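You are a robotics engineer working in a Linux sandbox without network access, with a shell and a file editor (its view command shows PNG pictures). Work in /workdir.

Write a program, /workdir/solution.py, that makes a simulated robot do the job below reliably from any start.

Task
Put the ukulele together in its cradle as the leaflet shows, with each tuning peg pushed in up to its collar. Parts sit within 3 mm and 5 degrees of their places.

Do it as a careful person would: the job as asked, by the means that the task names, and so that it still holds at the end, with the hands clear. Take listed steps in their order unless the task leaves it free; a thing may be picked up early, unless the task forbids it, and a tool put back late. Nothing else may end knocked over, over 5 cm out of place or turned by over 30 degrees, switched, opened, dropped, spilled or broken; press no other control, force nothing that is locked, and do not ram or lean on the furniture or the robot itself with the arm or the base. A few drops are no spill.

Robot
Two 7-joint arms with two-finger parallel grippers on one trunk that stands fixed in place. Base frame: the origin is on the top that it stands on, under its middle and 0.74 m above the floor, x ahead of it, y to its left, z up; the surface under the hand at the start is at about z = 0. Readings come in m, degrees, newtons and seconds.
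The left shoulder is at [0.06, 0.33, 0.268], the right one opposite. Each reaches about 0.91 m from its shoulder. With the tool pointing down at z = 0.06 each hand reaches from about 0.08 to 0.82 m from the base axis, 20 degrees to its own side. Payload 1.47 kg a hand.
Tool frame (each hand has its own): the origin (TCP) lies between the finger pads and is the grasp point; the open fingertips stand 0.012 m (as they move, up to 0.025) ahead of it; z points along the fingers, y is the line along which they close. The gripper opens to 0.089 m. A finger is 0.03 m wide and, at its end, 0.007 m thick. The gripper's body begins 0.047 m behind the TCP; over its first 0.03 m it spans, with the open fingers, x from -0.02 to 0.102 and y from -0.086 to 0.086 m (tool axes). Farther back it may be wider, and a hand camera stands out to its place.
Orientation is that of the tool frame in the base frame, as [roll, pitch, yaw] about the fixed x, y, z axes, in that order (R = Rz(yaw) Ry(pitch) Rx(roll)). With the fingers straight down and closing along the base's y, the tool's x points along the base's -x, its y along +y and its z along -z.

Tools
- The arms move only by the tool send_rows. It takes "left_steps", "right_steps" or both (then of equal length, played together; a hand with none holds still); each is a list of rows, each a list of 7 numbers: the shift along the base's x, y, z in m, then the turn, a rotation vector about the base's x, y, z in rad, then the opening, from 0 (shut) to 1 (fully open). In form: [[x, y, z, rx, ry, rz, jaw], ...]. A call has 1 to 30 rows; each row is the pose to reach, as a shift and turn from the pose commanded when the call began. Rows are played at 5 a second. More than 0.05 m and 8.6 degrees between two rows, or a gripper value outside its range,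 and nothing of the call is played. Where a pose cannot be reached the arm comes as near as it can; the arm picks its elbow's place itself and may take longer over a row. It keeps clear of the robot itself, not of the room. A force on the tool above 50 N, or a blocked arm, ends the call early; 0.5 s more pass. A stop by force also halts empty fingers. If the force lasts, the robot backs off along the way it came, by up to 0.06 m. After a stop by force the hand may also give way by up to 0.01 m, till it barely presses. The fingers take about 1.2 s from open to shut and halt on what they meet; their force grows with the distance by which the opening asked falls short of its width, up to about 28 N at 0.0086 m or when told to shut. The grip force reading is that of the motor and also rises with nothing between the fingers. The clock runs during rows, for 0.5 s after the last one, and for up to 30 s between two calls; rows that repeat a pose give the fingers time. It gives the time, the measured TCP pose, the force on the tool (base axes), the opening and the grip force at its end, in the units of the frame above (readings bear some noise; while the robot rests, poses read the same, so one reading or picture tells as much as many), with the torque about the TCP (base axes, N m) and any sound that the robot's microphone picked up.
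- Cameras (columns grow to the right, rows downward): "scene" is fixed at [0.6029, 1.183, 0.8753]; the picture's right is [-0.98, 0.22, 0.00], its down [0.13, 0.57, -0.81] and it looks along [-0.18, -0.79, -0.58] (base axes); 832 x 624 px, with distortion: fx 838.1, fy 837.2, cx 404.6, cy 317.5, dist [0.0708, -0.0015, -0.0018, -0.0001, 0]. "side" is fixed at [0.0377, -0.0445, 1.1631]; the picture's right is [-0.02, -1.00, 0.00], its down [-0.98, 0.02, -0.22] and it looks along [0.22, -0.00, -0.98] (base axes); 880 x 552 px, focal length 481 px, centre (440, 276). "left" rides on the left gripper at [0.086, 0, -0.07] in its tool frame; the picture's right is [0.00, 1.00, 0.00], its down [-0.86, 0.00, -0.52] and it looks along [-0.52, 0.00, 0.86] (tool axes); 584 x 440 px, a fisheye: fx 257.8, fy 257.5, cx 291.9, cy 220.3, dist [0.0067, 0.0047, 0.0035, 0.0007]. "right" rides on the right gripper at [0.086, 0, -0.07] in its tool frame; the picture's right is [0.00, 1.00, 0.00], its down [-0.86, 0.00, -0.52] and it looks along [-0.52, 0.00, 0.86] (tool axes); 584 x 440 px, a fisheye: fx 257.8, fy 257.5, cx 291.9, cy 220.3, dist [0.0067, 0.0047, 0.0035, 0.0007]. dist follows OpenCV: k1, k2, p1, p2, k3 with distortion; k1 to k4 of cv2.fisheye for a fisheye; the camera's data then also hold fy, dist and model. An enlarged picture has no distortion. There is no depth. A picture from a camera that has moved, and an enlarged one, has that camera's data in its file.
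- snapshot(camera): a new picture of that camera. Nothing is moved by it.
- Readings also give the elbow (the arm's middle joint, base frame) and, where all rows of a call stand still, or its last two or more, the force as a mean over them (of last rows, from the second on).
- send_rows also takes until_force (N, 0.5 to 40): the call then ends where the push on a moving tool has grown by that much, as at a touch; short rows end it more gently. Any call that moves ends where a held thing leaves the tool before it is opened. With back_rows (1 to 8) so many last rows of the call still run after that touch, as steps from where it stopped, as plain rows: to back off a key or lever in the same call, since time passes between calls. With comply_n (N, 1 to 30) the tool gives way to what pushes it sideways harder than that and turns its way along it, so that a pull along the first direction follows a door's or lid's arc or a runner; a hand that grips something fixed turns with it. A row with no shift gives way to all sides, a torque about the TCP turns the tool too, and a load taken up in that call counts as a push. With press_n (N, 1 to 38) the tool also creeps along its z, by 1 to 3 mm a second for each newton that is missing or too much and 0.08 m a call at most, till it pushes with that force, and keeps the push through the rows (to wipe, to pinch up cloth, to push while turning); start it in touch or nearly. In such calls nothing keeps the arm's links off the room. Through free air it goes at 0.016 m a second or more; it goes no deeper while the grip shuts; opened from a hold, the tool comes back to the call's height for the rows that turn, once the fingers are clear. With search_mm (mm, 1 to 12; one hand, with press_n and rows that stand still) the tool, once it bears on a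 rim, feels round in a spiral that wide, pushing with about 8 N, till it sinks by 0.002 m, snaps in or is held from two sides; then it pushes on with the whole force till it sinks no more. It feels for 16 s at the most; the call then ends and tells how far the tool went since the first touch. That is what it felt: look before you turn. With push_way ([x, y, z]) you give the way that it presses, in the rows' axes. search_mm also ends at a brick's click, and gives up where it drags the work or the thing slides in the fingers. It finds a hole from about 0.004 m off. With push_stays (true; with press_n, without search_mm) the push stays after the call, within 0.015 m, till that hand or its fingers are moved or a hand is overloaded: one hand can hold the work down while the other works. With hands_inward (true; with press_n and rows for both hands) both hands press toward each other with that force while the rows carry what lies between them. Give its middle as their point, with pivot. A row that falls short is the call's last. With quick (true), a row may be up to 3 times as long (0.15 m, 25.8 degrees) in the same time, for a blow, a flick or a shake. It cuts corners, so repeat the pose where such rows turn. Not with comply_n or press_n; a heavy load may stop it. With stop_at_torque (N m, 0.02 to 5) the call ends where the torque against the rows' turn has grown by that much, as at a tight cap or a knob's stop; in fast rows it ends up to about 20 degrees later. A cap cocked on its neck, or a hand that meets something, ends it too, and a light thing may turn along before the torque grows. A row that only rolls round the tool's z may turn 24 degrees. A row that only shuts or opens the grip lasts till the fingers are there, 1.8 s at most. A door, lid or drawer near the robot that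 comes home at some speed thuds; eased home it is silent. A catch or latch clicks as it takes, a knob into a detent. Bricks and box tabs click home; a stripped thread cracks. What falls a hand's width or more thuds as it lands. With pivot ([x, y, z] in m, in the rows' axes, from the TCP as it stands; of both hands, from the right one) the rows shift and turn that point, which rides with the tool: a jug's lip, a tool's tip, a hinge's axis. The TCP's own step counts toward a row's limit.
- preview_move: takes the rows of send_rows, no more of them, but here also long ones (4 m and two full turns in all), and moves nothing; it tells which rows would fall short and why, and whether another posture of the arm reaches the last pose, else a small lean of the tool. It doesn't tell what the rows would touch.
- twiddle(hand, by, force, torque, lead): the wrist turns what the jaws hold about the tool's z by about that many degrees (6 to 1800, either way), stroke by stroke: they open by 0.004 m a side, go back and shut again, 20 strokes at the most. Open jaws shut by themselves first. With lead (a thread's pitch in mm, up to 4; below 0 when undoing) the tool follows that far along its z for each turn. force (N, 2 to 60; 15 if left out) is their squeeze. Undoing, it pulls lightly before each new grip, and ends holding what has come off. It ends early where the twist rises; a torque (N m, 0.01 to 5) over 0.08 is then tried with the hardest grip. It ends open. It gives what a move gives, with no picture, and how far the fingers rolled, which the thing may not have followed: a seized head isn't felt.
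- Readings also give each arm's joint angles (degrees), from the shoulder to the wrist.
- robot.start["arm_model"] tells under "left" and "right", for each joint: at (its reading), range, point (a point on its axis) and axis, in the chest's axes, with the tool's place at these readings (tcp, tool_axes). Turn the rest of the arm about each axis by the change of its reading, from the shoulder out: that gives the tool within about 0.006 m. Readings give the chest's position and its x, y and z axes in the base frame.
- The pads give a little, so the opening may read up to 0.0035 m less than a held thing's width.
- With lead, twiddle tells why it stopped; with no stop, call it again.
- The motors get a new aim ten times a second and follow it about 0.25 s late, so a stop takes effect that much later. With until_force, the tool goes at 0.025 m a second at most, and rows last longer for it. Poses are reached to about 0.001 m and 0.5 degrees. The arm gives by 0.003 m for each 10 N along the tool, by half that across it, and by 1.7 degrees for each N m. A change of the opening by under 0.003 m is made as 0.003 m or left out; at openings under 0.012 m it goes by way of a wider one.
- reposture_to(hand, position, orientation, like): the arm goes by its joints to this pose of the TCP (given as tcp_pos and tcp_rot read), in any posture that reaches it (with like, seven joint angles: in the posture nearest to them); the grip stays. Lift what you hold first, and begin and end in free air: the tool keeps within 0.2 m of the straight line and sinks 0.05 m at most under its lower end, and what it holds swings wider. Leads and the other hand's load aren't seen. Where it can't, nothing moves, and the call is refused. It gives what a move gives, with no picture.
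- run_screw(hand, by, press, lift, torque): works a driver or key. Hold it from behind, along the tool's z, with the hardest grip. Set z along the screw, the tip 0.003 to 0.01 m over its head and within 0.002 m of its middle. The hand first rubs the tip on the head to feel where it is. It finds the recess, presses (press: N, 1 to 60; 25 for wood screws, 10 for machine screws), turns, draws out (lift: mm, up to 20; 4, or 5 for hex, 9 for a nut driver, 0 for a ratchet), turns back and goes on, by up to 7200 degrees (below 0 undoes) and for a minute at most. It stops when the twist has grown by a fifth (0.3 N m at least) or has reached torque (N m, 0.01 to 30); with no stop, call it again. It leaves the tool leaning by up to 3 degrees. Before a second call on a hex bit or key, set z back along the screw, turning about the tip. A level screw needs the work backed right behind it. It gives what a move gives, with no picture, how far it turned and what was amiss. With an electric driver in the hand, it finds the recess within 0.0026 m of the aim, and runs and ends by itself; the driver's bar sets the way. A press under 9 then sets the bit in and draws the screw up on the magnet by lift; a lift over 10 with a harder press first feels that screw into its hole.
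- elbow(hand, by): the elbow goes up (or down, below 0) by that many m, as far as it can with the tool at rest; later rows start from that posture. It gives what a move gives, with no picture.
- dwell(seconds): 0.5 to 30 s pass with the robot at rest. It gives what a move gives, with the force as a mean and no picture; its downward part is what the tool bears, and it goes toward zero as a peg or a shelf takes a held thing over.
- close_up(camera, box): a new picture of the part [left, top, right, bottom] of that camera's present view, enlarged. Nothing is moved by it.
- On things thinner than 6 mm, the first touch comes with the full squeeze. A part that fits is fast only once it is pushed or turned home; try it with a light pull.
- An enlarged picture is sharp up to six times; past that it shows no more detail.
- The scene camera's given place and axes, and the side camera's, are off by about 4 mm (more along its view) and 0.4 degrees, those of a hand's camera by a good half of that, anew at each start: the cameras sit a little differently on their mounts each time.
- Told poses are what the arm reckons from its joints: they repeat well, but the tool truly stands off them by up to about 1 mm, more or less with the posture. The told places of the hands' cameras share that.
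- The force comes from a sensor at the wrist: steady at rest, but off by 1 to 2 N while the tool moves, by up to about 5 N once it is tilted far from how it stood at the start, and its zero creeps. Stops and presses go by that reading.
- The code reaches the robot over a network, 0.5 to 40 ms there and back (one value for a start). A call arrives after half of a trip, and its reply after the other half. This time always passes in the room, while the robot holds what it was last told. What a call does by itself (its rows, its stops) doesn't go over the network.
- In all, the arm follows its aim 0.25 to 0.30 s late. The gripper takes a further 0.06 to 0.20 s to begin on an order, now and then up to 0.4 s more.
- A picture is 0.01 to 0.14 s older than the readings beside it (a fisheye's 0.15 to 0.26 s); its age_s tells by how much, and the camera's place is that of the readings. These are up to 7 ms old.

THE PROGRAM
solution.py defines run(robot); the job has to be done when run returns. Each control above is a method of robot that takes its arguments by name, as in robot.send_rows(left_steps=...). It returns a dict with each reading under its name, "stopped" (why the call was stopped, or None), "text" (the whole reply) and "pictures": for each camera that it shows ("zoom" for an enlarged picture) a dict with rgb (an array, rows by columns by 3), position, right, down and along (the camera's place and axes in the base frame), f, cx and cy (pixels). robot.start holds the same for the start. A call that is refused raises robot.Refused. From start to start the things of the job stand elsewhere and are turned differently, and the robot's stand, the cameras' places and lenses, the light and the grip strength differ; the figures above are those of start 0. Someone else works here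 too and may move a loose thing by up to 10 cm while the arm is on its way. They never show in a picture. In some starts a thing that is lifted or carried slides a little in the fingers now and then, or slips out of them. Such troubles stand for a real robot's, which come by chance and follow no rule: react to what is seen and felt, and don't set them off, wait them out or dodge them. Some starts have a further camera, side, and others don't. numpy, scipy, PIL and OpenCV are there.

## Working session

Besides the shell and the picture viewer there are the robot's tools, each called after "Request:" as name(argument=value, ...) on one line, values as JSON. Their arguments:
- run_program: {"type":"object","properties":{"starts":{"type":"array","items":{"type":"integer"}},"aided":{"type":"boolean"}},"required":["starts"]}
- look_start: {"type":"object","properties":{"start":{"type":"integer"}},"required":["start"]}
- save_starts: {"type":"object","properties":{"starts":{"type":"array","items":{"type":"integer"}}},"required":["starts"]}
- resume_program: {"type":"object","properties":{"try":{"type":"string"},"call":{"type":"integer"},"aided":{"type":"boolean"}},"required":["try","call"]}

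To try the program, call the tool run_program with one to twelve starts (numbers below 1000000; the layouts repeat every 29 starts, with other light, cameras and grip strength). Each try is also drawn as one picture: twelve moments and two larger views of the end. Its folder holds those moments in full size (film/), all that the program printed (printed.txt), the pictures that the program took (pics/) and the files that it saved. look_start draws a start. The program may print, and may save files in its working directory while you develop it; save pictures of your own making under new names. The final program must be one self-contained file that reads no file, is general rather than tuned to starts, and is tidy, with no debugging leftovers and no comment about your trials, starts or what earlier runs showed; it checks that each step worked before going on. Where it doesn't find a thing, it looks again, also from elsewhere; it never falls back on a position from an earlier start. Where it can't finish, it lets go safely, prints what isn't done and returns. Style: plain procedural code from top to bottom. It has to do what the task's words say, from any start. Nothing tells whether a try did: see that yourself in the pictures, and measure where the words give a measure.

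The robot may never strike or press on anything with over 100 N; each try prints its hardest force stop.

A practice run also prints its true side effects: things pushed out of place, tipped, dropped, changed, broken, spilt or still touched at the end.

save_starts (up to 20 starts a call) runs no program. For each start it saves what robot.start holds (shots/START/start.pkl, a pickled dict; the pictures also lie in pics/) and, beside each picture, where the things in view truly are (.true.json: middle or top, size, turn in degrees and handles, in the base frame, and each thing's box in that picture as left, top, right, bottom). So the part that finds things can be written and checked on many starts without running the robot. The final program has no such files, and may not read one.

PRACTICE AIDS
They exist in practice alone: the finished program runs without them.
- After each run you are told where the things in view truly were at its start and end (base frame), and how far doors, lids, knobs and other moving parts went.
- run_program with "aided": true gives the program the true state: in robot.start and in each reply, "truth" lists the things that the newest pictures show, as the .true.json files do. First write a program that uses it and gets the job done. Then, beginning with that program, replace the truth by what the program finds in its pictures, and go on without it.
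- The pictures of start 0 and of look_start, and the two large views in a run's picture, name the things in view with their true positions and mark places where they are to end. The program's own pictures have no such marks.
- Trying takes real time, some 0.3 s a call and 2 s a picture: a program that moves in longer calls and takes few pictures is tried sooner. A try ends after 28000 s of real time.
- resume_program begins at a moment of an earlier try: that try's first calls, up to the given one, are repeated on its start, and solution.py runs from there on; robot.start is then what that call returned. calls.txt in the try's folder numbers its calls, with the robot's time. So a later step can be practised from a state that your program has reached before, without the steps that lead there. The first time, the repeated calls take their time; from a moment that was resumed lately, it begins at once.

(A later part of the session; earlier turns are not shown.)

```bash
cd /workdir; cat src/e_arm.py src/f_room.py src/g_move.py
```

```text
# ---------------------------------------------------------------- the arms

UPPER_ARM = np.array([0.0525, 0.0, 0.293])
FOREARM = np.array([-0.0775, 0.0, 0.3425])
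WRIST_TO_TOOL = np.array([-0.076, 0.0, 0.247])
# How far the joints stay from both ends of their ranges; upper arm and hand are kept from leaning far back.
JOINT_MARGINS = np.array([(12, -12), (66, -4), (12, -12), (4, -10), (15, -15), (55, -4), (8, -8)])
FULL_OPENING = 89.0
POINTING_DOWN = np.diag([-1.0, 1.0, -1.0, 1.0])


def spins(axis, angles):
    """Rotation matrices about one axis, for many angles in rad."""
    matrices, (i, j) = np.tile(np.eye(3), (len(angles), 1, 1)), PLANES[axis]
    matrices[:, i, i] = matrices[:, j, j] = np.cos(angles)
    matrices[:, j, i] = np.sin(angles)
    matrices[:, i, j] = -matrices[:, j, i]
    return matrices


def wrapped(angles):
    return (angles + np.pi) % (2 * np.pi) - np.pi


def link_frames(arm, joints):
    """The axes and the origins of shoulder, forearm, wrist, hand and tool."""
    q = (np.atleast_2d(joints) * arm.signs * DEG).T
    shoulder = spins("z", q[0]) @ spins("y", q[1])
    upper = shoulder @ spins("z", q[2])
    fore = upper @ spins("y", q[3])
    rolled = fore @ spins("z", q[4])
    hand = rolled @ spins("y", q[5])
    elbow = arm.shoulder + upper @ UPPER_ARM
    wrist = elbow + fore @ FOREARM
    return ((shoulder, fore, rolled, hand, hand @ spins("z", q[6] + np.pi)),
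            (arm.shoulder[None], elbow, wrist, wrist, wrist + hand @ WRIST_TO_TOOL))


def tool_for(arm, joints):
    axes, places = link_frames(arm, joints)
    return np.r_[np.c_[axes[-1][0], places[-1][0]], [[0, 0, 0, 1]]]


def postures(arm, pose, spacing):
    """Sets of joint angles, in degrees, that put the tool at the pose."""
    q7 = np.arange(-172, 173, spacing) * DEG
    hand = pose[:3, :3] @ spins("z", -q7 - np.pi)
    reach = (pose[:3, 3] - arm.shoulder) @ hand - WRIST_TO_TOOL
    cosine = (norm(reach) ** 2 - UPPER_ARM @ UPPER_ARM - FOREARM @ FOREARM) / (2 * norm(UPPER_ARM) * norm(FOREARM))
    q4 = np.arccos(np.clip(cosine, -1, 1)) + np.arccos(unit(UPPER_ARM) @ unit(FOREARM))
    span = spins("y", -q4) @ UPPER_ARM + FOREARM
    sine = -reach[:, 1] / span[:, 0]
    keep = np.flatnonzero((np.abs(cosine) < 0.96) & (np.abs(sine) < 1))
    if not len(keep):
        return np.zeros((0, 7))
    q5 = np.concatenate([np.arcsin(sine[keep]), np.pi - np.arcsin(sine[keep])])
    q4, q7, hand, reach, span = (value[np.tile(keep, 2)] for value in (q4, q7, hand, reach, span))
    q6 = np.arctan2(span[:, 0] * np.cos(q5), span[:, 2]) - np.arctan2(reach[:, 0], reach[:, 2])
    upper = hand @ spins("y", -q6) @ spins("z", -q5) @ spins("y", -q4)
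    q1 = np.arctan2(upper[:, 1, 2], upper[:, 0, 2])
    q2 = np.arccos(np.clip(upper[:, 2, 2], -1, 1))
    q3 = np.arctan2(upper[:, 2, 1], -upper[:, 2, 0])
    joints = np.vstack([np.c_[q1, q2, q3, q4, q5, q6, q7], np.c_[q1 + np.pi, -q2, q3 + np.pi, q4, q5, q6, q7]])
    joints = wrapped(joints * arm.signs) / DEG
    return joints[np.all((joints > arm.limits[:, 0]) & (joints < arm.limits[:, 1]), axis=1)]


# ---------------------------------------------------------------- keeping clear

SAFE_HEIGHT = 0.105
# Balls (x, y, z, radius) that cover shoulder, forearm, wrist and hand of the right arm; the left is its mirror image.
LINK_BALLS = [np.array(balls) * MM for balls in (
    [(0, 0, 0, 60), (0, 80, 0, 62), (0, 65, 90, 58), (0, 0, 130, 55), (0, 0, 210, 60)],
    [(0, 0, 0, 58), (0, -80, 0, 55), (-78, -70, 70, 55), (-78, 0, 80, 52), (-78, 0, 140, 50), (-78, 0, 200, 48)],
    [(0, -50, -85, 42), (0, -60, 0, 48), (0, 0, 0, 50)],
    [(-76, 0, -23, 50), (-76, 0, 37, 48), (-76, 0, 87, 48), (-76, 0, 127, 50)])]


def fingertip(opening):
    """How far the fingertips stand ahead of the TCP, in mm; the fingers swing on links."""
    return np.sqrt(55 ** 2 - (opening / 2 - 9.035) ** 2) - 30.04


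@functools.lru_cache(maxsize=None)
def gripper_model(width, spare=0.0, margin=0.0):
    """The gripper in its tool frame, with the room its fingers sweep as they open from width by spare mm a side."""
    tip = max(fingertip(width), fingertip(width + 2 * spare)) + margin
    root, inner, outer = fingertip(width + 2 * spare) - 38, width / 2 - margin, width / 2 + spare + margin
    pieces = [solid(corners(both(15 + margin), (side * inner, side * (outer + 7)), (root, tip))
                    + corners(both(9 + margin), [side * (outer + 13)], (root, tip - 19)), False) for side in both(1)]
    pieces += [solid(corners(both(19), (side * inner, side * (outer + 17)), [root])
                     + corners(both(19), [side * (outer + 42)], (root - 23, -77))
                     + corners(both(19), [0], (-62, -77)), False) for side in both(1)]
    pieces += [solid(corners(both(20), both(47), [-47]) + corners(both(38), both(50), (-110, -150)), False),
               block((0, 104), both(16), (-125, -53), False), block((-55, 0), both(16), (-110, -72), False)]
    return model_of(pieces)


def stand_model(arms):
    """What is fixed of the robot: the camera pole with its foot and clamp, and the pedestals of the arms."""
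    pieces = [turned([(53, 0), (53, 45), (40, 85)], drawn=False), block((-80, 72), both(28), (85, 122), False),
              solid(circle(18, (0, 0, 120)) + circle(18, (-180, 0, 760)), False)]
    return model_of(pieces + [turned([(80, -5), (80, 270)], arm.shoulder * [1, 1, 0] / MM, drawn=False) for arm in arms])


def distance_to(model, points):
    """How far points in a model's frame lie outside its solids (a little less than the true distance)."""
    listed = points.reshape(-1, 3).T
    distances = [(planes[:, :3] @ listed + planes[:, 3:]).max(axis=0) for planes in model.solids]
    return np.min(distances, axis=0).reshape(points.shape[:-1])


def outside_box(kind, pose, points):
    planes = kind.model.box @ inv(pose)
    return (planes[:, :3] @ points.reshape(-1, 3).T + planes[:, 3:]).max(axis=0).reshape(points.shape[:-1])


def hand_balls(arm, opened=False):
    """Balls (centre and radius, in the tool frame) that cover the gripper and its load."""
    half = (FULL_OPENING if opened else arm.opening) / 2
    balls = [(85, 0, -75, 25), (50, 0, -100, 25), (-35, 0, -90, 25), (0, 0, -75, 45)]
    balls += [ball for side in both(1) for ball in ((0, side * (half + 16), -52, 30), (0, side * (half + 4), 0, 22))]
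    balls = np.array(balls) * MM
    if arm.load:
        points = apply(arm.hold, thinned(arm.load.kind.model.skin, 20 * MM))
        balls = np.vstack([balls, np.c_[points, np.full(len(points), 12 * MM)]])
    return balls


def all_balls(arm, joints, hand):
    """Centres, for each set of joints, and radii of the balls that cover the arm's links, then of the hand's."""
    groups = zip([*LINK_BALLS, hand], *link_frames(arm, joints))
    centres = [balls[:, :3] * [1, arm.signs[0], 1] @ turning.transpose(0, 2, 1) + place[:, None] for balls, turning, place in groups]
    return np.concatenate(centres, axis=1), np.vstack([*LINK_BALLS, hand])[:, 3]


def other_arm(cell, arm):
    return cell.arms[arm is cell.arms[0]]


def room_in_walls(cell, centres, radii, aloft):
    """How far balls are from the walls, the leaflet and the things on the table."""
    gaps = [centres[..., 2] - (0.065 if aloft else 0.025), cell.far[0] - centres[..., 0], centres[..., 1] - cell.near[1]]
    gaps += [distance_to(thing.kind.model, apply(inv(thing.pose), centres)) for thing in named(cell, "leaflet")]
    gaps += [outside_box(thing.kind, thing.pose, centres) - 0.01 for thing in named(cell, "body") + named(cell, "neck")]
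    return (np.min(gaps, axis=0) - radii).min(axis=1)


def room(cell, arm, joints, beside, aloft=False):
    """The clearance of the arm for each set of joints: from the robot itself, and from the room.

    beside lists postures of the other arm. Fingers and load count only where they have to stay aloft.
    """
    other, links = other_arm(cell, arm), slice(None if aloft else sum(map(len, LINK_BALLS)))
    centres, radii = all_balls(arm, joints, hand_balls(arm)[:None if aloft else 4])
    theirs, their_radii = all_balls(other, beside, hand_balls(other, opened=beside is other.parked))
    apart = cdist(theirs.reshape(-1, 3), centres.reshape(-1, 3)) - np.tile(their_radii, len(theirs))[:, None]
    robot = np.minimum(apart.min(axis=0).reshape(len(centres), -1) - 0.02, distance_to(cell.stand, centres))
    robot[:, :5] = 1
    robot[:, 11:] = np.minimum(robot[:, 11:], (norm(centres[:, 11:, None] - centres[:, None, :5]) - radii[:5]).min(axis=2))
    return np.array([(robot - radii).min(axis=1), room_in_walls(cell, centres[:, links], radii[links], aloft)])


def room_aloft(cell, arm, joints):
    return room(cell, arm, joints, other_arm(cell, arm).joints, True).min(axis=0)


def bend_between(first, second):
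    """How different two postures are, in degrees; near the upright, only the sum of joints 1 and 3 counts."""
    change = np.asarray(second) - first
    return norm(np.stack([change[..., 0] + change[..., 2], norm(change * [0.3, 1, 0.3, 1, 1, 1, 1])], axis=-1))


def best_posture(cell, arm, pose, like=None, beside=None, spacing=4):
    """The joint angles that reach the pose most comfortably, as (cost, joints); the cost is infinite if none do."""
    joints = postures(arm, pose, spacing)
    if not len(joints):
        return np.inf, None
    other = other_arm(cell, arm)
    robot, walls = room(cell, arm, joints, beside if beside is not None else other.joints if other.load else other.parked)
    # With its forearm rolled over, the arm swings its elbow out by itself, so it needs room for that.
    for rolled in joints[:, 4] > 125, joints[:, 4] < -125:
        walls[rolled] = walls[rolled].min(initial=1)
    clear = np.minimum(robot, walls)
    cost = np.abs(joints[:, [2, 4]]).sum(axis=1) / 120 + np.maximum(0, joints[:, 3] - 125) / 25
    cost += 3 * (np.abs(joints[:, 4]) > 100) + np.maximum(0, np.abs(joints[:, [2, 6]]) - [50, 145]).sum(axis=1) / 30
    cost += np.where(clear < 0.002, np.inf, np.maximum(0, 1.7 - clear / 0.025) ** 2)
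    best = np.argmin(cost if like is None else cost + bend_between(like, joints) / 20)
    return cost[best], joints[best]


def way_cost(cell, arm, start, end):
    """What it costs to go straight from one set of joint angles to another; infinite if the way is not clear."""
    clear = room_aloft(cell, arm, np.linspace(start, end, 4 + int(np.abs(end - start).max() / 5)))
    if clear.min() < min(0.015, clear[0] - 0.003, clear[-1] - 0.003):
        return np.inf
    return 1 + np.abs(end - start).max() / 180 + 60 * max(0, min(0.04, clear[0], clear[-1]) - clear.min())


# ---------------------------------------------------------------- moving and looking

CAMERA_AXES = np.array([[0, 1, 0], [-0.856, 0, -0.517], [-0.517, 0, 0.856]])
CAMERA_PLACE = np.array([0.086, 0.0, -0.07])
WIDE_BOX = [157, 0, 427, 270]
TUCKED = np.array([110, -9, -90, 55, 0, 90, 0.0])
# How far off and how high above the work a watching hand may stand, and how far it then leans.
WATCH_POSTS = [(0.1, 0.08, 25), (0.14, 0.08, 35), (0.12, 0.13, 20), (0.18, 0.12, 35), (0.12, 0.22, 5), (0.2, 0.22, 20)]


def take_readings(cell, reply):
    for arm in cell.arms:
        arm.tool = shift(*reply[arm.name + "_tcp_pos"])
        arm.tool[:3, :3] = Rotation.from_euler("xyz", reply[arm.name + "_tcp_rot"], degrees=True).as_matrix()
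        arm.joints = np.array(reply[arm.name + "_joint angles"], float)
        arm.force = np.array(reply[arm.name + "_wrist_force"], float)
        arm.opening = reply[arm.name + "_opening"] / MM
        # The joints move in small steps, so the readings scatter about the pose that was commanded.
        scatter = np.clip(0.75 * step_between(arm.tool, arm.aim), *both(spread(0.5, 0.15)))
        arm.aim = nudged(arm.tool, scatter)
    for arm in cell.arms:
        if arm.load:
            arm.load.pose = arm.tool @ arm.hold
            if arm.opening < arm.least_opening:
                lost, arm.load = arm.load, None
                lost.strayed = True
                raise RuntimeError(f"the {lost.name} slipped out of the fingers")
    return reply.get("stopped")


def send(cell, arm, steps, other_steps=None, **options):
    """Play steps, each a shift and turn from the commanded pose; tells why they were stopped, if they were."""
    for each, its_steps in (arm, steps), (other_arm(cell, arm), other_steps):
        if its_steps is not None:
            options[each.name + "_steps"] = [[*map(float, step), float(each.jaw / FULL_OPENING)] for step in its_steps]
            each.aim = nudged(each.aim, its_steps[-1])
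    return take_readings(cell, cell.robot.send_rows(**options))


def glide(cell, arm, pose, pace=25.0, **options):
    """Move straight to a pose, by pace mm a row."""
    distance, angle = gap(arm.aim, pose)
    count = int(np.clip(np.ceil(max(distance / pace, angle / 6)), 1, 28))
    shares = np.minimum(np.arange(1, count + 3) / count, 1)
    return send(cell, arm, np.outer(shares, step_between(arm.aim, pose)), **options)


def balk(cell, arm, pose, message):
    """Give up the present attempt, and keep later plans away from this pose of the tool."""
    cell.balked.append((arm, shift(z=-0.04) @ pose, (100, 35)))
    raise RuntimeError(f"the {arm.name} arm {message}")


def balks_at(cell, arm, tool):
    return sum(hand is arm and np.all(np.less(gap(tool, pose), extent)) for hand, pose, extent in cell.balked)


def move(cell, arm, pose, pace=25.0):
    stopped = glide(cell, arm, pose, pace)
    if stopped or max(gap(arm.tool, pose)) > 4:
        balk(cell, arm, pose, f"did not arrive: {stopped}")


def set_jaw(cell, arm, opening):
    arm.jaw = min(opening, FULL_OPENING)
    send(cell, arm, np.zeros((3, 6)))


def raised(arm, pose):
    """The pose lifted until hand and load pass over all that lies on the table."""
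    balls = hand_balls(arm)
    return shift(z=max(0, SAFE_HEIGHT - np.min(apply(pose, balls[:, :3])[:, 2] - balls[:, 3]))) @ pose


def looking(x, y, z, heading, lean=0):
    """The tool pointing down at a place, with its camera looking toward the heading."""
    return shift(x, y, z) @ turn("z", heading) @ turn("y", -lean) @ POINTING_DOWN


def route(cell, arm, goal):
    """The sets of joint angles by way of which the arm reaches the goal in the clear."""
    if way_cost(cell, arm, arm.joints, goal) < 3:
        return [goal]
    for count in 2, 6, 12:
        stops, size = [arm.joints, goal, arm.resting], (30 * count, 7)
        for end in arm.joints, goal:
            around = np.clip(cell.chance.normal(end, 8 + count, size), *arm.limits.T)
            stops += list(around[np.argsort(-room_aloft(cell, arm, around))[:count]])
        ends = np.where(cell.chance.random(size) < cell.chance.random((size[0], 1)), arm.joints, goal)
        between = ends + (arm.resting - ends) * np.clip(cell.chance.uniform(-0.5, 1.3, size), 0, 1)
        stops += list(between[room_aloft(cell, arm, between) > 0.03][:5 * count])
        costs = np.zeros((len(stops), len(stops)))
        for i, j in itertools.combinations(range(len(stops)), 2):
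            costs[i, j] = way_cost(cell, arm, stops[i], stops[j])
        following = shortest_path(costs, directed=False, indices=1, return_predecessors=True)[1]
        way = [following[0]]
        while way[-1] > 1:
            way.append(following[way[-1]])
        if way[-1] == 1:
            return [stops[i] for i in way]
    balk(cell, arm, tool_for(arm, goal), "has no clear way")


def swing(cell, arm, goal, halvings=3):
    """Go straight to a set of joint angles, in legs that are short enough for reposture_to."""
    pose, places = tool_for(arm, goal), link_frames(arm, np.linspace(arm.joints, goal, 20))[1][-1]
    strays = norm(places - np.linspace(places[0], places[-1], 20)).max()
    if strays < 0.15 and places[[0, -1], 2].min() - places[:, 2].min() < 0.035:
        angles = Rotation.from_matrix(pose[:3, :3]).as_euler("xyz", degrees=True)
        with contextlib.suppress(cell.robot.Refused):
            reply = cell.robot.reposture_to(hand=arm.name, position=places[-1].tolist(),
                                            orientation=angles.tolist(), like=goal.tolist())
            arm.aim = pose
            if take_readings(cell, reply) or bend_between(arm.joints, goal) > 40:
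                raise RuntimeError(f"the {arm.name} arm did not keep to its way")
            return
    if not halvings:
        return move(cell, arm, pose)
    swing(cell, arm, (arm.joints + goal) / 2, halvings - 1)
    swing(cell, arm, goal, halvings - 1)


def fly(cell, arm, goal):
    """Go to a set of joint angles, over the top of everything on the table."""
    if gap(arm.tool, raised(arm, arm.tool))[0] > 3:
        glide(cell, arm, raised(arm, arm.tool))
    if gap(arm.tool, raised(arm, arm.tool))[0] > 50:
        balk(cell, arm, arm.tool, "cannot rise")
    for stop in route(cell, arm, goal):
        cell.last_flown = arm
        swing(cell, arm, stop)
    take_readings(cell, cell.robot.dwell(seconds=0.5))


def travel(cell, arm, pose, like=None):
    """Take the tool to a pose, coming from above."""
    comfort, joints = best_posture(cell, arm, raised(arm, pose), like, other_arm(cell, arm).joints, 0.5)
    if comfort == np.inf:
        balk(cell, arm, pose, "cannot reach")
    if np.abs(joints - arm.joints).max() > 35 or norm((pose - arm.tool)[:2, 3]) > 0.04:
        fly(cell, arm, joints)
    move(cell, arm, pose)


def make_way_for(cell, thing):
    """Choose how the arms are parked: an arm turns its shoulder away from a thing that is close to its pedestal."""
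    for arm in cell.arms:
        arm.parked = TUCKED if norm((centre_of(thing) - arm.shoulder)[:2]) < 0.19 else arm.resting


def park(cell, arm):
    """Raise an arm out of the other's way."""
    if np.abs(arm.joints - arm.parked).max() > 5:
        fly(cell, arm, arm.parked)
    if arm.jaw < FULL_OPENING and not arm.load:
        set_jaw(cell, arm, FULL_OPENING)


def watch(cell, arm, points, working):
    """Put a free hand where its camera sees the points across the other hand's line of sight; tells if it could.

    working is the posture toward which the other arm is going to move meanwhile.
    """
    worker, middle, options = other_arm(cell, arm), points.mean(axis=0), []
    screens = [(gripper_model(round(worker.opening), 0, 2), worker.tool), *screens_for(cell, worker.load)]
    for heading, (distance, height, lean) in itertools.product(range(0, 360, 20), WATCH_POSTS):
        pose = shift(*middle) @ turn("z", heading) @ looking(-distance, 0, height, 0, lean)
        cost, joints = best_posture(cell, arm, pose, beside=[worker.joints, working])
        if cost < 4 and room(cell, arm, joints, [worker.joints, working], True).min() > 0.02:
            hidden = hidden_by(screens, apply(pose, CAMERA_PLACE), points).mean()
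            aslant = abs(unit(pose[:2, 0]) @ worker.tool[:2, 0] + 0.3)
            options.append((cost / 3 + 5 * (hidden + distance + height) + aslant, joints))
    for _, joints in by_cost(options):
        if way_cost(cell, arm, arm.joints, joints) < 3:
            fly(cell, arm, joints)
            return True
    return False


def picture(cell, arm, points=None):
    """An undistorted view from a hand's camera: a wide one, or one enlarged to hold the points."""
    box = WIDE_BOX
    if points is not None:
        rays = unit((apply(inv(arm.tool), points) - CAMERA_PLACE) @ CAMERA_AXES.T)
        spots = [292, 220] + 258 * np.arccos(rays[:, 2:]) * unit(rays[:, :2])
        low, high = np.clip([spots.min(axis=0), spots.max(axis=0)], [110, 0], [474, 370])
        half = np.clip(np.max(high - low) / 2 + 14, 45, 165)
        middle = np.clip((low + high) / 2, half, np.subtract([584, 440], half + 0.01))
        box = [*map(float, middle - half), *map(float, middle + half)]
    shot = cell.robot.close_up(camera=arm.name, box=box)["pictures"]["zoom"]
    told = shift(*shot["position"])
    told[:3, :3] = Rotation.from_matrix(np.c_[shot["right"], shot["down"], shot["along"]]).as_matrix()
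    image = cv2.GaussianBlur(np.asarray(shot["rgb"], np.float32), (0, 0), 0.7)
    if points is None:
        arm.table = table_tint(image)
    return Record(arm=arm, told=told, pose=told @ arm.mount, f=shot["f"], centre=np.array([shot["cx"], shot["cy"]]) - 0.5,
                  image=image, table=arm.table, grain=4.0, open=np.ones(image.shape[:2], np.float32), fields={},
                  screens=[(gripper_model(round(each.opening), 0, 2), each.tool) for each in cell.arms])
```

```bash
cd /workdir; cat src/h_survey.py src/i_plan.py
```

```text
# ---------------------------------------------------------------- the survey

LOOKOUTS = {"left": [(0.42, 0.1, 180), (0.24, 0.08, 150), (0.3, 0.14, 60), (0.42, 0.42, 180)],
            "right": [(0.45, -0.12, 180), (0.24, -0.1, 210), (0.17, -0.06, 100), (0.52, -0.34, 180), (0.3, -0.42, 160)]}
FLOORS = (0, 9, 63)


def named(cell, name):
    return [thing for thing in cell.things if thing.name == name and not thing.strayed]


def screens_for(cell, *subjects):
    """The models and poses of all known things but the subjects."""
    screens = [(thing.kind.model, thing.pose) for thing in cell.things
               if not thing.strayed and all(thing is not each for each in subjects)]
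    return screens + [(CRADLE, body.home @ shift_mm(z=-1.5)) for body in named(cell, "body") if body.home is not None]


def centre_of(thing):
    return apply(thing.pose, thing.kind.middle)


def levelled(pose, height):
    return shift(*pose[:2, 3], height) @ turn("z", np.arctan2(pose[1, 0], pose[0, 0]) / DEG)


def table_shows(views, points):
    """For each view and point, how much the picture looks like bare table there; not a number if it is out of view."""
    shares = []
    for view in views:
        spots = pixels(view, points)
        alike = likeness(view, colours_at(view.image, spots[None])[0], TABLE)
        shares.append(np.where(in_picture(view, spots) & (spots[:, 1] < 0.93 * len(view.image)), alike, np.nan))
    return np.array(shares)


def measure_table(cell):
    """Note the bare parts of the table and its extent; walls stand along its far and right edges."""
    grid = np.array(corners(np.arange(-0.2, 1.0, 0.01), np.arange(-0.9, 0.9, 0.01), [0]))
    shares = table_shows(cell.views, grid)
    bare = np.nansum(shares, axis=0) > 0.3 * np.isfinite(shares).sum(axis=0)
    bare = cv2.morphologyEx(bare.reshape(120, 180).astype(np.uint8), cv2.MORPH_OPEN, np.ones((5, 5))).ravel() > 0
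    cell.near, cell.far = np.percentile(grid[bare, :2], [0.3, 99.7], axis=0)
    cell.bare = grid[np.all(np.isnan(shares), axis=0) < (np.nan_to_num(shares).max(axis=0) > 0.5) & bare]


def sweep(cell):
    """Take fresh views of the whole table."""
    cell.views = []
    for arm in cell.arms:
        park(cell, other_arm(cell, arm))
        for x, y, heading in LOOKOUTS[arm.name]:
            travel(cell, arm, looking(x, y, 0.42, heading))
            cell.views.append(picture(cell, arm))


def circle_over(cell, arms, points):
    """Views of the points from three sides, taken by whichever of the arms gets there best."""
    tours = []
    for arm in arms:
        stops = []
        for side in (60, 180, 300):
            options = []
            for veer, x, y in itertools.product((0, -25, 25), *[(0, -0.05, 0.05, -0.14, 0.14)] * 2):
                pose = looking(*points.mean(axis=0)[:2] + (x, y), 0.26, side + veer)
                options.append((best_posture(cell, arm, pose)[0] + abs(veer) / 50 + 20 * np.hypot(x, y), pose))
            stops.append(cheapest(options))
        tours.append((sum(cost for cost, _ in stops), arm, stops))
    _, arm, stops = cheapest(tours)
    park(cell, other_arm(cell, arm))
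    del cell.views[sum(map(len, LOOKOUTS.values())):-9]
    for _, pose in stops:
        travel(cell, arm, pose)
        cell.views.append(picture(cell, arm, points))
    return cell.views[-len(stops):]


def calibrate_cameras(cell, body):
    for arm in cell.arms[::-1]:
        views = circle_over(cell, [arm], apply(body.pose, body.kind.hull))
        arm.mount, seen = calibrate(BODY_ON_PLATE, body.pose, views)
        body.pose = body.home = levelled(seen, body.pose[2, 3])
        for view in cell.views:
            view.pose = view.told @ view.arm.mount
        score = edge_score(BODY_ON_PLATE, seen, views)
        dbg("calibrated", arm.name, score, pstr(arm.mount), pstr(seen))
        if score < 0.6:
            raise RuntimeError("the body is not where it seemed to be")


def could_rest(cell, kind, pose, screens):
    """Whether a thing could lie so: on the table or on something known, and not in the robot's stand or the leaflet."""
    middle, aloft = apply(pose, kind.middle), lowest(kind, pose) > 0.03
    barred = [(cell.stand, np.eye(4))] + [(each.kind.model, each.pose) for each in named(cell, "leaflet")]
    nearest, nearest_barred = (min((distance_to(model, apply(inv(place), middle)) for model, place in group), default=1)
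                               for group in (screens, barred))
    on_table = np.all((cell.near < middle[:2]) & (middle[:2] < cell.far))
    return on_table and -0.01 < nearest < (0.03 if aloft else np.inf) and nearest_barred > (0.03 if aloft else 0.008)


def find(cell, things, views, floors=(0,), least=0.35):
    """Give each of some like things a place where the views show such a thing; doubtful places get a closer look."""
    first, kind, screens = things[0], things[0].kind, screens_for(cell, *things)

    def rated(score, pose):
        return 0.1 * min(misses_at(cell, first.name, apply(pose, kind.middle)), 2.5) - score, pose

    found = search(kind, views, screens, floors, tries=12 if kind.size > 0.13 else 60)
    found, checked = by_cost(rated(score, pose) for score, pose in found if could_rest(cell, kind, pose, screens)), []
    dbg("found", first.name, [(round(float(-cost), 2), (apply(pose, kind.middle) / MM).round().tolist()) for cost, pose in found[:len(things) + 2]])
    for cost, pose in found[:len(things) + 3]:
        if first.host and -0.6 < cost < -0.15 and sum(other < -0.6 for other, _ in checked) < len(things):
            with contextlib.suppress(RuntimeError):
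                close = circle_over(cell, cell.arms, apply(pose, kind.hull))
                seen = resting_pose(kind, pose, close, screens)
                cost, pose = rated(seen.score * colour_score(kind, seen.pose, close) ** 0.2, seen.pose)
                dbg("closer", seen.score, -cost, pstr(pose))
                dbg_show("closer", close, kind.model, pose, screens)
        if all(norm(apply(pose - other, kind.middle)) > 0.01 for _, other in checked):
            checked.append((cost, pose))
    for thing, (cost, pose) in zip(things, by_cost(checked)):
        if -cost > least:
            thing.pose, thing.strayed = pose if thing.host else levelled(pose, kind.lies[0][2, 3]), False
            guess = guess_of(kind.model, thing.pose, spread(2, 3) if thing.host else spread((3, 3, 0.2), (0.1, 0.1, 2)))
            thing.pose = fit([guess], views_of(centre_of(thing), views, ())[:5] or views, screens, 3)[0].pose


def survey(cell):
    """Look over the whole table, calibrate the hand cameras on the body, and note where everything lies."""
    sweep(cell)
    measure_table(cell)
    dbg("table", cell.near, cell.far)
    for name in KINDS:
        things, views = [thing for thing in cell.things if thing.name == name], cell.views
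        for rack in named(cell, "rack") if name == "peg" else ():
            views = circle_over(cell, cell.arms, apply(rack.pose, rack.kind.hull * 1.3))
        find(cell, things, views)
        if name == "body":
            calibrate_cameras(cell, *things)


def find_again(cell, thing):
    """Look for a thing where it was last, then round about, then all over the table; it may lie on the ukulele."""
    if thing.pose is not None:
        around = centre_of(thing) * [1, 1, 0] + corners(both(0.12), both(0.12), [0])
        views = circle_over(cell, cell.arms, around)
        seen, = refit([guess_of(thing.kind.model, thing.pose, spread(3, 4))], views, screens_for(cell, thing))
        dbg("still there?", seen.score, gap(seen.pose, thing.pose))
        if seen.score > SURE + 0.1 * misses_at(cell, thing.name, centre_of(thing)):
            thing.pose, thing.strayed = seen.pose, False
        else:
            find(cell, [thing], views, FLOORS, SURE)
    if thing.strayed:
        sweep(cell)
        find(cell, [thing], list(cell.views), FLOORS)
    if thing.strayed:
        raise RuntimeError(f"the {thing.name} is nowhere to be seen")


def miss(cell, thing, message):
    """Note that a thing is not where it was thought to be, and give up the present attempt."""
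    thing.strayed = True
    cell.misses.append((thing.name, centre_of(thing)))
    raise RuntimeError(message)


def misses_at(cell, name, point):
    return sum(other == name and norm(place - point) < 0.015 for other, place in cell.misses)


# ---------------------------------------------------------------- choosing a grip

# How the fingers stand to pinch a part across its sides or its ends, and, once it has toppled, its edges or its foot.
CLOSINGS = {"sides": np.eye(4), "ends": turn("z", 90), "edges": turn("x", 90), "foot": turn("x", 180)}
TOPPLED = "edges", "foot"
FIRM_BITE = 3.5
MEETING_PLACE = 0.38, 0.0, 0.2


def pinch(x, z, width, face, cover, handicap=0.0, across="sides", lean=45, aside=15):
    """A place to pinch a part (mm, degrees): the half length and half height of the faces there, the least
    share of them that the fingers must cover, and how far the fingers may lean and stand aside."""
    return Record(pose=shift_mm(x, 0, z) @ CLOSINGS[across], width=width, face=face, cover=cover,
                  handicap=handicap, across=across, lean=lean, aside=aside)


def bar_pinches(length, width):
    """A bar is best held by its sides; a pinch at one end leaves room for the other hand."""
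    ends = both(19 if length < 60 else 30)
    pinches = [pinch(0, -8, width, (18, 8), 0.2)] + [pinch(x, -8, width, (9, 8), 0.3, 1.2, aside=5) for x in ends]
    pinches += [pinch(x, -8, 16, (9, width / 2), 0.7, 0, "edges", lean=15, aside=0) for x in ends]
    return pinches + [pinch(0, -8, length, (width / 2, 8), 0.25, 1.5, "ends", lean=90)] * (length < 60)


PINCHES = {
    "brace": bar_pinches(128, 10),
    "neck": [pinch(x, -5, 44.3 - 0.046 * x, (16, 5), 0.4, abs(x - 130) / 8) for x in (130, 105, 155)],
    "soundboard": [pinch(-51.65, 3.2, 62.2, (2, 3.2), 0.8, lean=0, aside=5),
                   pinch(91.5, -3, 56.5, (12, 3), 0.8, 2, "ends", lean=0, aside=0)],
    "rosette": [pinch(0, -3, 57.8, (3, 3), 0.8, aside=5), pinch(0, -1.5, 57.8, (3, 1.5), 0.7, 3, lean=0, aside=0),
                pinch(0, -7.5, 45, (3, 2.5), 0.6, 0, "foot", lean=15, aside=0)],
    "bridge": [pinch(x, -4.5, 24, (16, 4.5), 0.3, abs(x) / 14) for x in (0, 20, -20)]
              + [pinch(0, -4.5, 72, (12, 4.5), 0.4, 1.5, "ends")],
    "saddle": bar_pinches(39, 4),
    "string guide": bar_pinches(36, 6),
    "fretboard": [pinch(x, -2.7, 40.7 - 0.048 * x, (16, 2.7), 0.5, abs(x) / 25) for x in (0, 30, -30, 60, -60)],
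    "peg": [pinch(-19.5, 0, 21, (6, 4), 0.6, aside=10), pinch(-0.8, 0, 54.5, (3, 3), 0.6, 2, "ends", lean=90, aside=12)],
}


@functools.lru_cache(maxsize=None)
def grips_for(name):
    """All ways to hold a part: the pose of the tool in the part's frame, the width, and how poor the hold is."""
    grips = []
    for each in PINCHES[name]:
        face = np.array(corners(np.linspace(*both(each.face[0]), 13), [0], np.linspace(*both(each.face[1]), 17)))
        leans, asides = range(-each.lean, each.lean + 1, 15), range(-each.aside, each.aside + 1, 5)
        for side, lean, aside in itertools.product((0, 180), leans, asides):
            axes = turn("z", side) @ turn("y", lean) @ POINTING_DOWN
            across, _, along = apply(inv(axes), face).T
            there = distance_to(KINDS[name].model, apply(each.pose, face * MM)) < each.width / 2 * MM
            for depth in np.linspace(along.min(), along.max(), 9)[2:] + 0.01:
                cover = np.mean(there & (np.abs(across - aside) < 15) & (along < depth))
                if cover > each.cover * there.mean():
                    tool = each.pose @ axes @ shift_mm(aside, 0, depth - fingertip(each.width))
                    cost = each.handicap + 3 * (1 - cover) + 0.006 * aside ** 2 + 0.02 * abs(aside)
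                    cost += 3 * max(0, FIRM_BITE - depth + along.min()) ** 3
                    grips.append(Record(tool=tool, width=each.width, across=each.across, cost=cost))
    return sorted(grips, key=lambda grip: grip.cost)


def obstacles_near(cell, thing, pose):
    """Points on everything that the gripper could meet as it comes down to the thing at the pose."""
    points = [apply(place, model.skin) for model, place in screens_for(cell, thing)]
    points += [apply(arm.tool, gripper_model(round(arm.opening)).skin) for arm in cell.arms if arm.load]
    points, top = np.vstack([cell.stand.skin, *points]), apply(pose, thing.kind.hull)[:, 2].max()
    away = outside_box(thing.kind, pose, points)
    roof = points[(away < 0.05) & (points[:, 2] > top + 0.01) & (points[:, 2] < SAFE_HEIGHT)]
    under = [roof - np.outer(share * (roof[:, 2] - top), UP) for share in (0.5, 1)]
    return np.vstack([points[away < 0.03], thinned(np.vstack([points[away < 0.2], *under]), 9 * MM)])


def crowding(cell, obstacles, tool, width, spare):
    """What it costs that things are near the gripper at this pose; infinite if it would touch one."""
    gripper = gripper_model(width, spare)
    hull = apply(tool, gripper.hull)
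    floor = hull[:, 2].min() / MM
    if floor < 0.3 or hull[:, 0].max() > cell.far[0] - 0.01 or hull[:, 1].min() < cell.near[1] + 0.01:
        return np.inf
    near = obstacles[np.all((obstacles > hull.min(axis=0) - 0.01) & (obstacles < hull.max(axis=0) + 0.01), axis=1)]
    clear = distance_to(gripper, apply(inv(tool), near)).min(initial=1) / MM
    return np.inf if clear < 0.6 else 0.25 * max(0, 3 - clear) ** 2 + 0.03 * max(0, 10 - clear) + 0.15 * max(0, 3 - floor)


def clutter(cell, tool, width, spare):
    """The share of the fingers' room that no picture shows to be empty."""
    spots = corners(np.linspace(-16, 16, 7), [side * (width / 2 + spare + out) for side in both(1) for out in (2, 8)],
                    [fingertip(width) - 2])
    return np.mean(np.nan_to_num(table_shows(cell.views, apply(tool, np.array(spots) * MM))).max(axis=0) < 0.4)


def tilt_of(tool):
    """How far the tool leans from pointing down; high above the table, it may lie level at no cost."""
    return max(0, np.arccos(np.clip(-tool[2, 2], -1, 1)) / DEG - 90 * (tool[2, 3] > 0.15))


def comfort(cell, arm, tool, lead_in=np.zeros(3)):
    """The best posture, as (cost, joints), for a tool pose that is reached from above and then along the lead-in."""
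    cost, joints = best_posture(cell, arm, tool)
    before = joints
    for height in np.linspace(0, max(0.08, 0.145 - tool[2, 3]), 3)[0 if lead_in.any() else 1:]:
        if cost < np.inf:
            after, (strain, before) = before, best_posture(cell, arm, shift(*height * UP - lead_in) @ tool, before)
            cost = max(cost, strain) if strain < np.inf and bend_between(before, after) < 45 else np.inf
    return cost + 4 * balks_at(cell, arm, tool) + 0.4 * np.any(np.greater(gap(arm.tool, tool), (120, 20))), joints


def rough_comfort(cell, arm, tool, known):
    """The cost of a tool pose's best posture, remembered in known for all poses that are much the same."""
    key = arm.name, *np.round(tool[:3] * [8, 8, 8, 60]).ravel()
    if key not in known:
        known[key] = best_posture(cell, arm, tool)[0]
    return known[key]


def plan_grip(cell, thing, onward=lambda arm, grip, limit: (0, True), rocks=(0,)):
    """The cheapest way to pick the thing up, or None; if it is narrow, the fingers may rock it by one of some angles.

    onward(arm, grip, limit) gives the cost and the particulars of what follows, if that costs less than limit.
    """
    obstacles, known, options = obstacles_near(cell, thing, thing.pose), {}, []
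    twins = [rolled(thing.kind, np.eye(4), rock) @ twin for rock in rocks for twin in thing.kind.twins]
    for twin, grip in itertools.product(twins, [grip for grip in grips_for(thing.name) if grip.width <= 16 or 0 in rocks]):
        tool = thing.pose @ twin @ grip.tool
        for arm in [arm for arm in cell.arms if not arm.load and tilt_of(tool) < 50]:
            cost = grip.cost + (tilt_of(tool) / 25) ** 2
            options.append((cost + rough_comfort(cell, arm, tool, known), cost, arm, grip, twin, tool))
    best = Record(cost=18, arm=None)
    for rough, cost, arm, grip, twin, tool in by_cost(options):
        if rough >= best.cost:
            break
        near, spare = min((crowding(cell, obstacles, tool, grip.width + 4, spare - 2) + handicap, spare)
                          for spare, handicap in ((4.5, 0), (2, 1)))
        rest, goal = onward(arm, grip, best.cost - rough - near) if rough + near < best.cost else (0, None)
        if goal:
            strain, joints = comfort(cell, arm, tool)
            cost += strain + near + rest + 2 * clutter(cell, tool, grip.width, spare) ** 0.5 * (tool[2, 3] < SAFE_HEIGHT)
            if cost < best.cost:
                best = Record(cost=cost, arm=arm, grip=grip, twin=twin, tool=tool, joints=joints,
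                              jaw=grip.width + 2 * spare, goal=goal)
    return best if best.arm else None


def to_places(cell, thing, places, seated=False):
    """An onward step for plan_grip: to bring the thing to one of the places, each (handicap, pose).

    To be seated it should not be hidden by the fingers, and a peg needs room for the other hand to back it.
    """
    known, goals, nearby, backings, backed = {}, {}, {}, {}, seated and thing.name == "peg"

    def goal_at(arm, grip, pose):
        spot, tool = tuple(np.round(apply(pose, thing.kind.middle), 2)), pose @ grip.tool
        if spot not in nearby:
            nearby[spot] = obstacles_near(cell, thing, pose)
        goal = Record(cost=crowding(cell, nearby[spot], tool, grip.width, 3), pose=pose, tool=tool, seated=seated)
        if goal.cost < np.inf:
            strain, goal.joints = comfort(cell, arm, tool, backed * 0.04 * way_in(thing))
            goal.cost += strain
        if goal.cost < np.inf and backed:
            key = arm.name, *np.round(goal.joints / 5)
            if key not in backings:
                backings[key] = stance(cell, other_arm(cell, arm), far_faces(cell, thing), goal.joints, nearby[spot])[0]
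            goal.cost += 0.4 * backings[key]
        return goal

    def onward(arm, grip, limit):
        best = None
        for number, (handicap, pose) in enumerate(places):
            tilt, key = tilt_of(pose @ grip.tool), (arm.name, id(grip), number)
            cost = handicap + min((tilt / 15) ** 2, 3 + tilt / 45) + 5 * (seated and grip.across != "sides")
            if tilt < 50 and cost < limit and cost + rough_comfort(cell, arm, pose @ grip.tool, known) < limit:
                if key not in goals:
                    goals[key] = goal_at(arm, grip, pose)
                if cost + goals[key].cost < limit:
                    limit, best = cost + goals[key].cost, goals[key]
        return limit, best

    return onward


def to_other_hand(cell, thing):
    """An onward step for plan_grip: to hold out a toppled thing, so that the other hand can take it from its top."""
    offers = {}
    for arm in cell.arms:
        roll = thing.kind.topple / 2 * np.sign(arm.shoulder[1])
        pose = shift(*MEETING_PLACE) @ turn("x", roll) @ shift(*-thing.kind.middle)
        offers[arm.name] = to_places(cell, thing, [(0, pose @ twin) for twin in thing.kind.twins])
    return lambda arm, grip, limit: offers[arm.name](arm, grip, limit) if grip.across in TOPPLED else (limit, None)


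def seats_of(thing, above=0):
    return [(0, shift_mm(z=above) @ thing.host.pose @ thing.seat @ twin) for twin in thing.kind.twins]


def way_in(thing):
    return (thing.host.pose @ thing.seat)[:3, 0] if thing.name == "peg" else -UP


def seating_of(cell, thing):
    """The onward step that seats a thing, and for each arm the grip that does it best, as (cost, arm, grip)."""
    seating = Record(onward=to_places(cell, thing, seats_of(thing, thing.drop), seated=True), best=[])
    for arm in cell.arms:
        best = 14, arm, None
        for grip in grips_for(thing.name):
            rest, goal = seating.onward(arm, grip, best[0] - grip.cost - 0.3)
            best = (grip.cost + rest, arm, grip) if goal else best
        seating.best += [best] if best[2] else []
    if not seating.best:
        raise RuntimeError(f"no arm can get at the seat of the {thing.name}")
    return seating


def free_places(cell, thing, grips):
    """Poses in which the thing would stand upright on bare table, away from all else, ready for one of the grips."""
    taken = [apply(pose, thinned(model.skin, 0.01)) for model, pose in screens_for(cell, thing)]
    taken += [apply(final_pose(part), thinned(part.kind.model.skin, 0.01)) for part in cell.parts]
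    spots = cell.bare[np.all(np.round(cell.bare[:, :2] * 100) % 2 == 0, axis=1)]
    radius = thing.kind.size / 2 + 0.02
    bareness = KDTree(cell.bare).query_ball_point(spots, radius, return_length=True) / (np.pi * (radius * 100) ** 2)
    clear = KDTree(np.vstack(taken)[:, :2]).query(spots[:, :2])[0] - thing.kind.size / 2
    cost = 30 * np.maximum(0, 0.95 - bareness) + 100 * np.maximum(0, 0.04 - clear) + 30 * np.maximum(0, 0.16 - spots[:, 0])
    places = []
    for _, arm, _ in 2 * grips:
        best = np.argmin(cost + ((norm(spots - arm.shoulder * [1, 1, 0]) - 0.38) / 0.2) ** 2 + norm(spots - centre_of(thing)))
        for heading in range(0, 360, 30):
            pose = lying_flat(thing.kind, shift(*spots[best]) @ turn("z", heading) @ shift(*-thing.kind.middle))
            poses = [pose @ twin for twin in thing.kind.twins[:4]]
            onward = min(rest + comfort(cell, each, pose @ grip.tool)[0] if tilt_of(pose @ grip.tool) < 50 else np.inf
                         for pose in poses for rest, each, grip in grips)
            places += [(cost[best] + onward - cheapest(grips)[0], pose) for pose in poses]
        cost[norm(spots - spots[best]) < 0.08] = np.inf
    return places


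def final_pose(thing):
    return final_pose(thing.host) @ thing.seat if thing.host else thing.home
```

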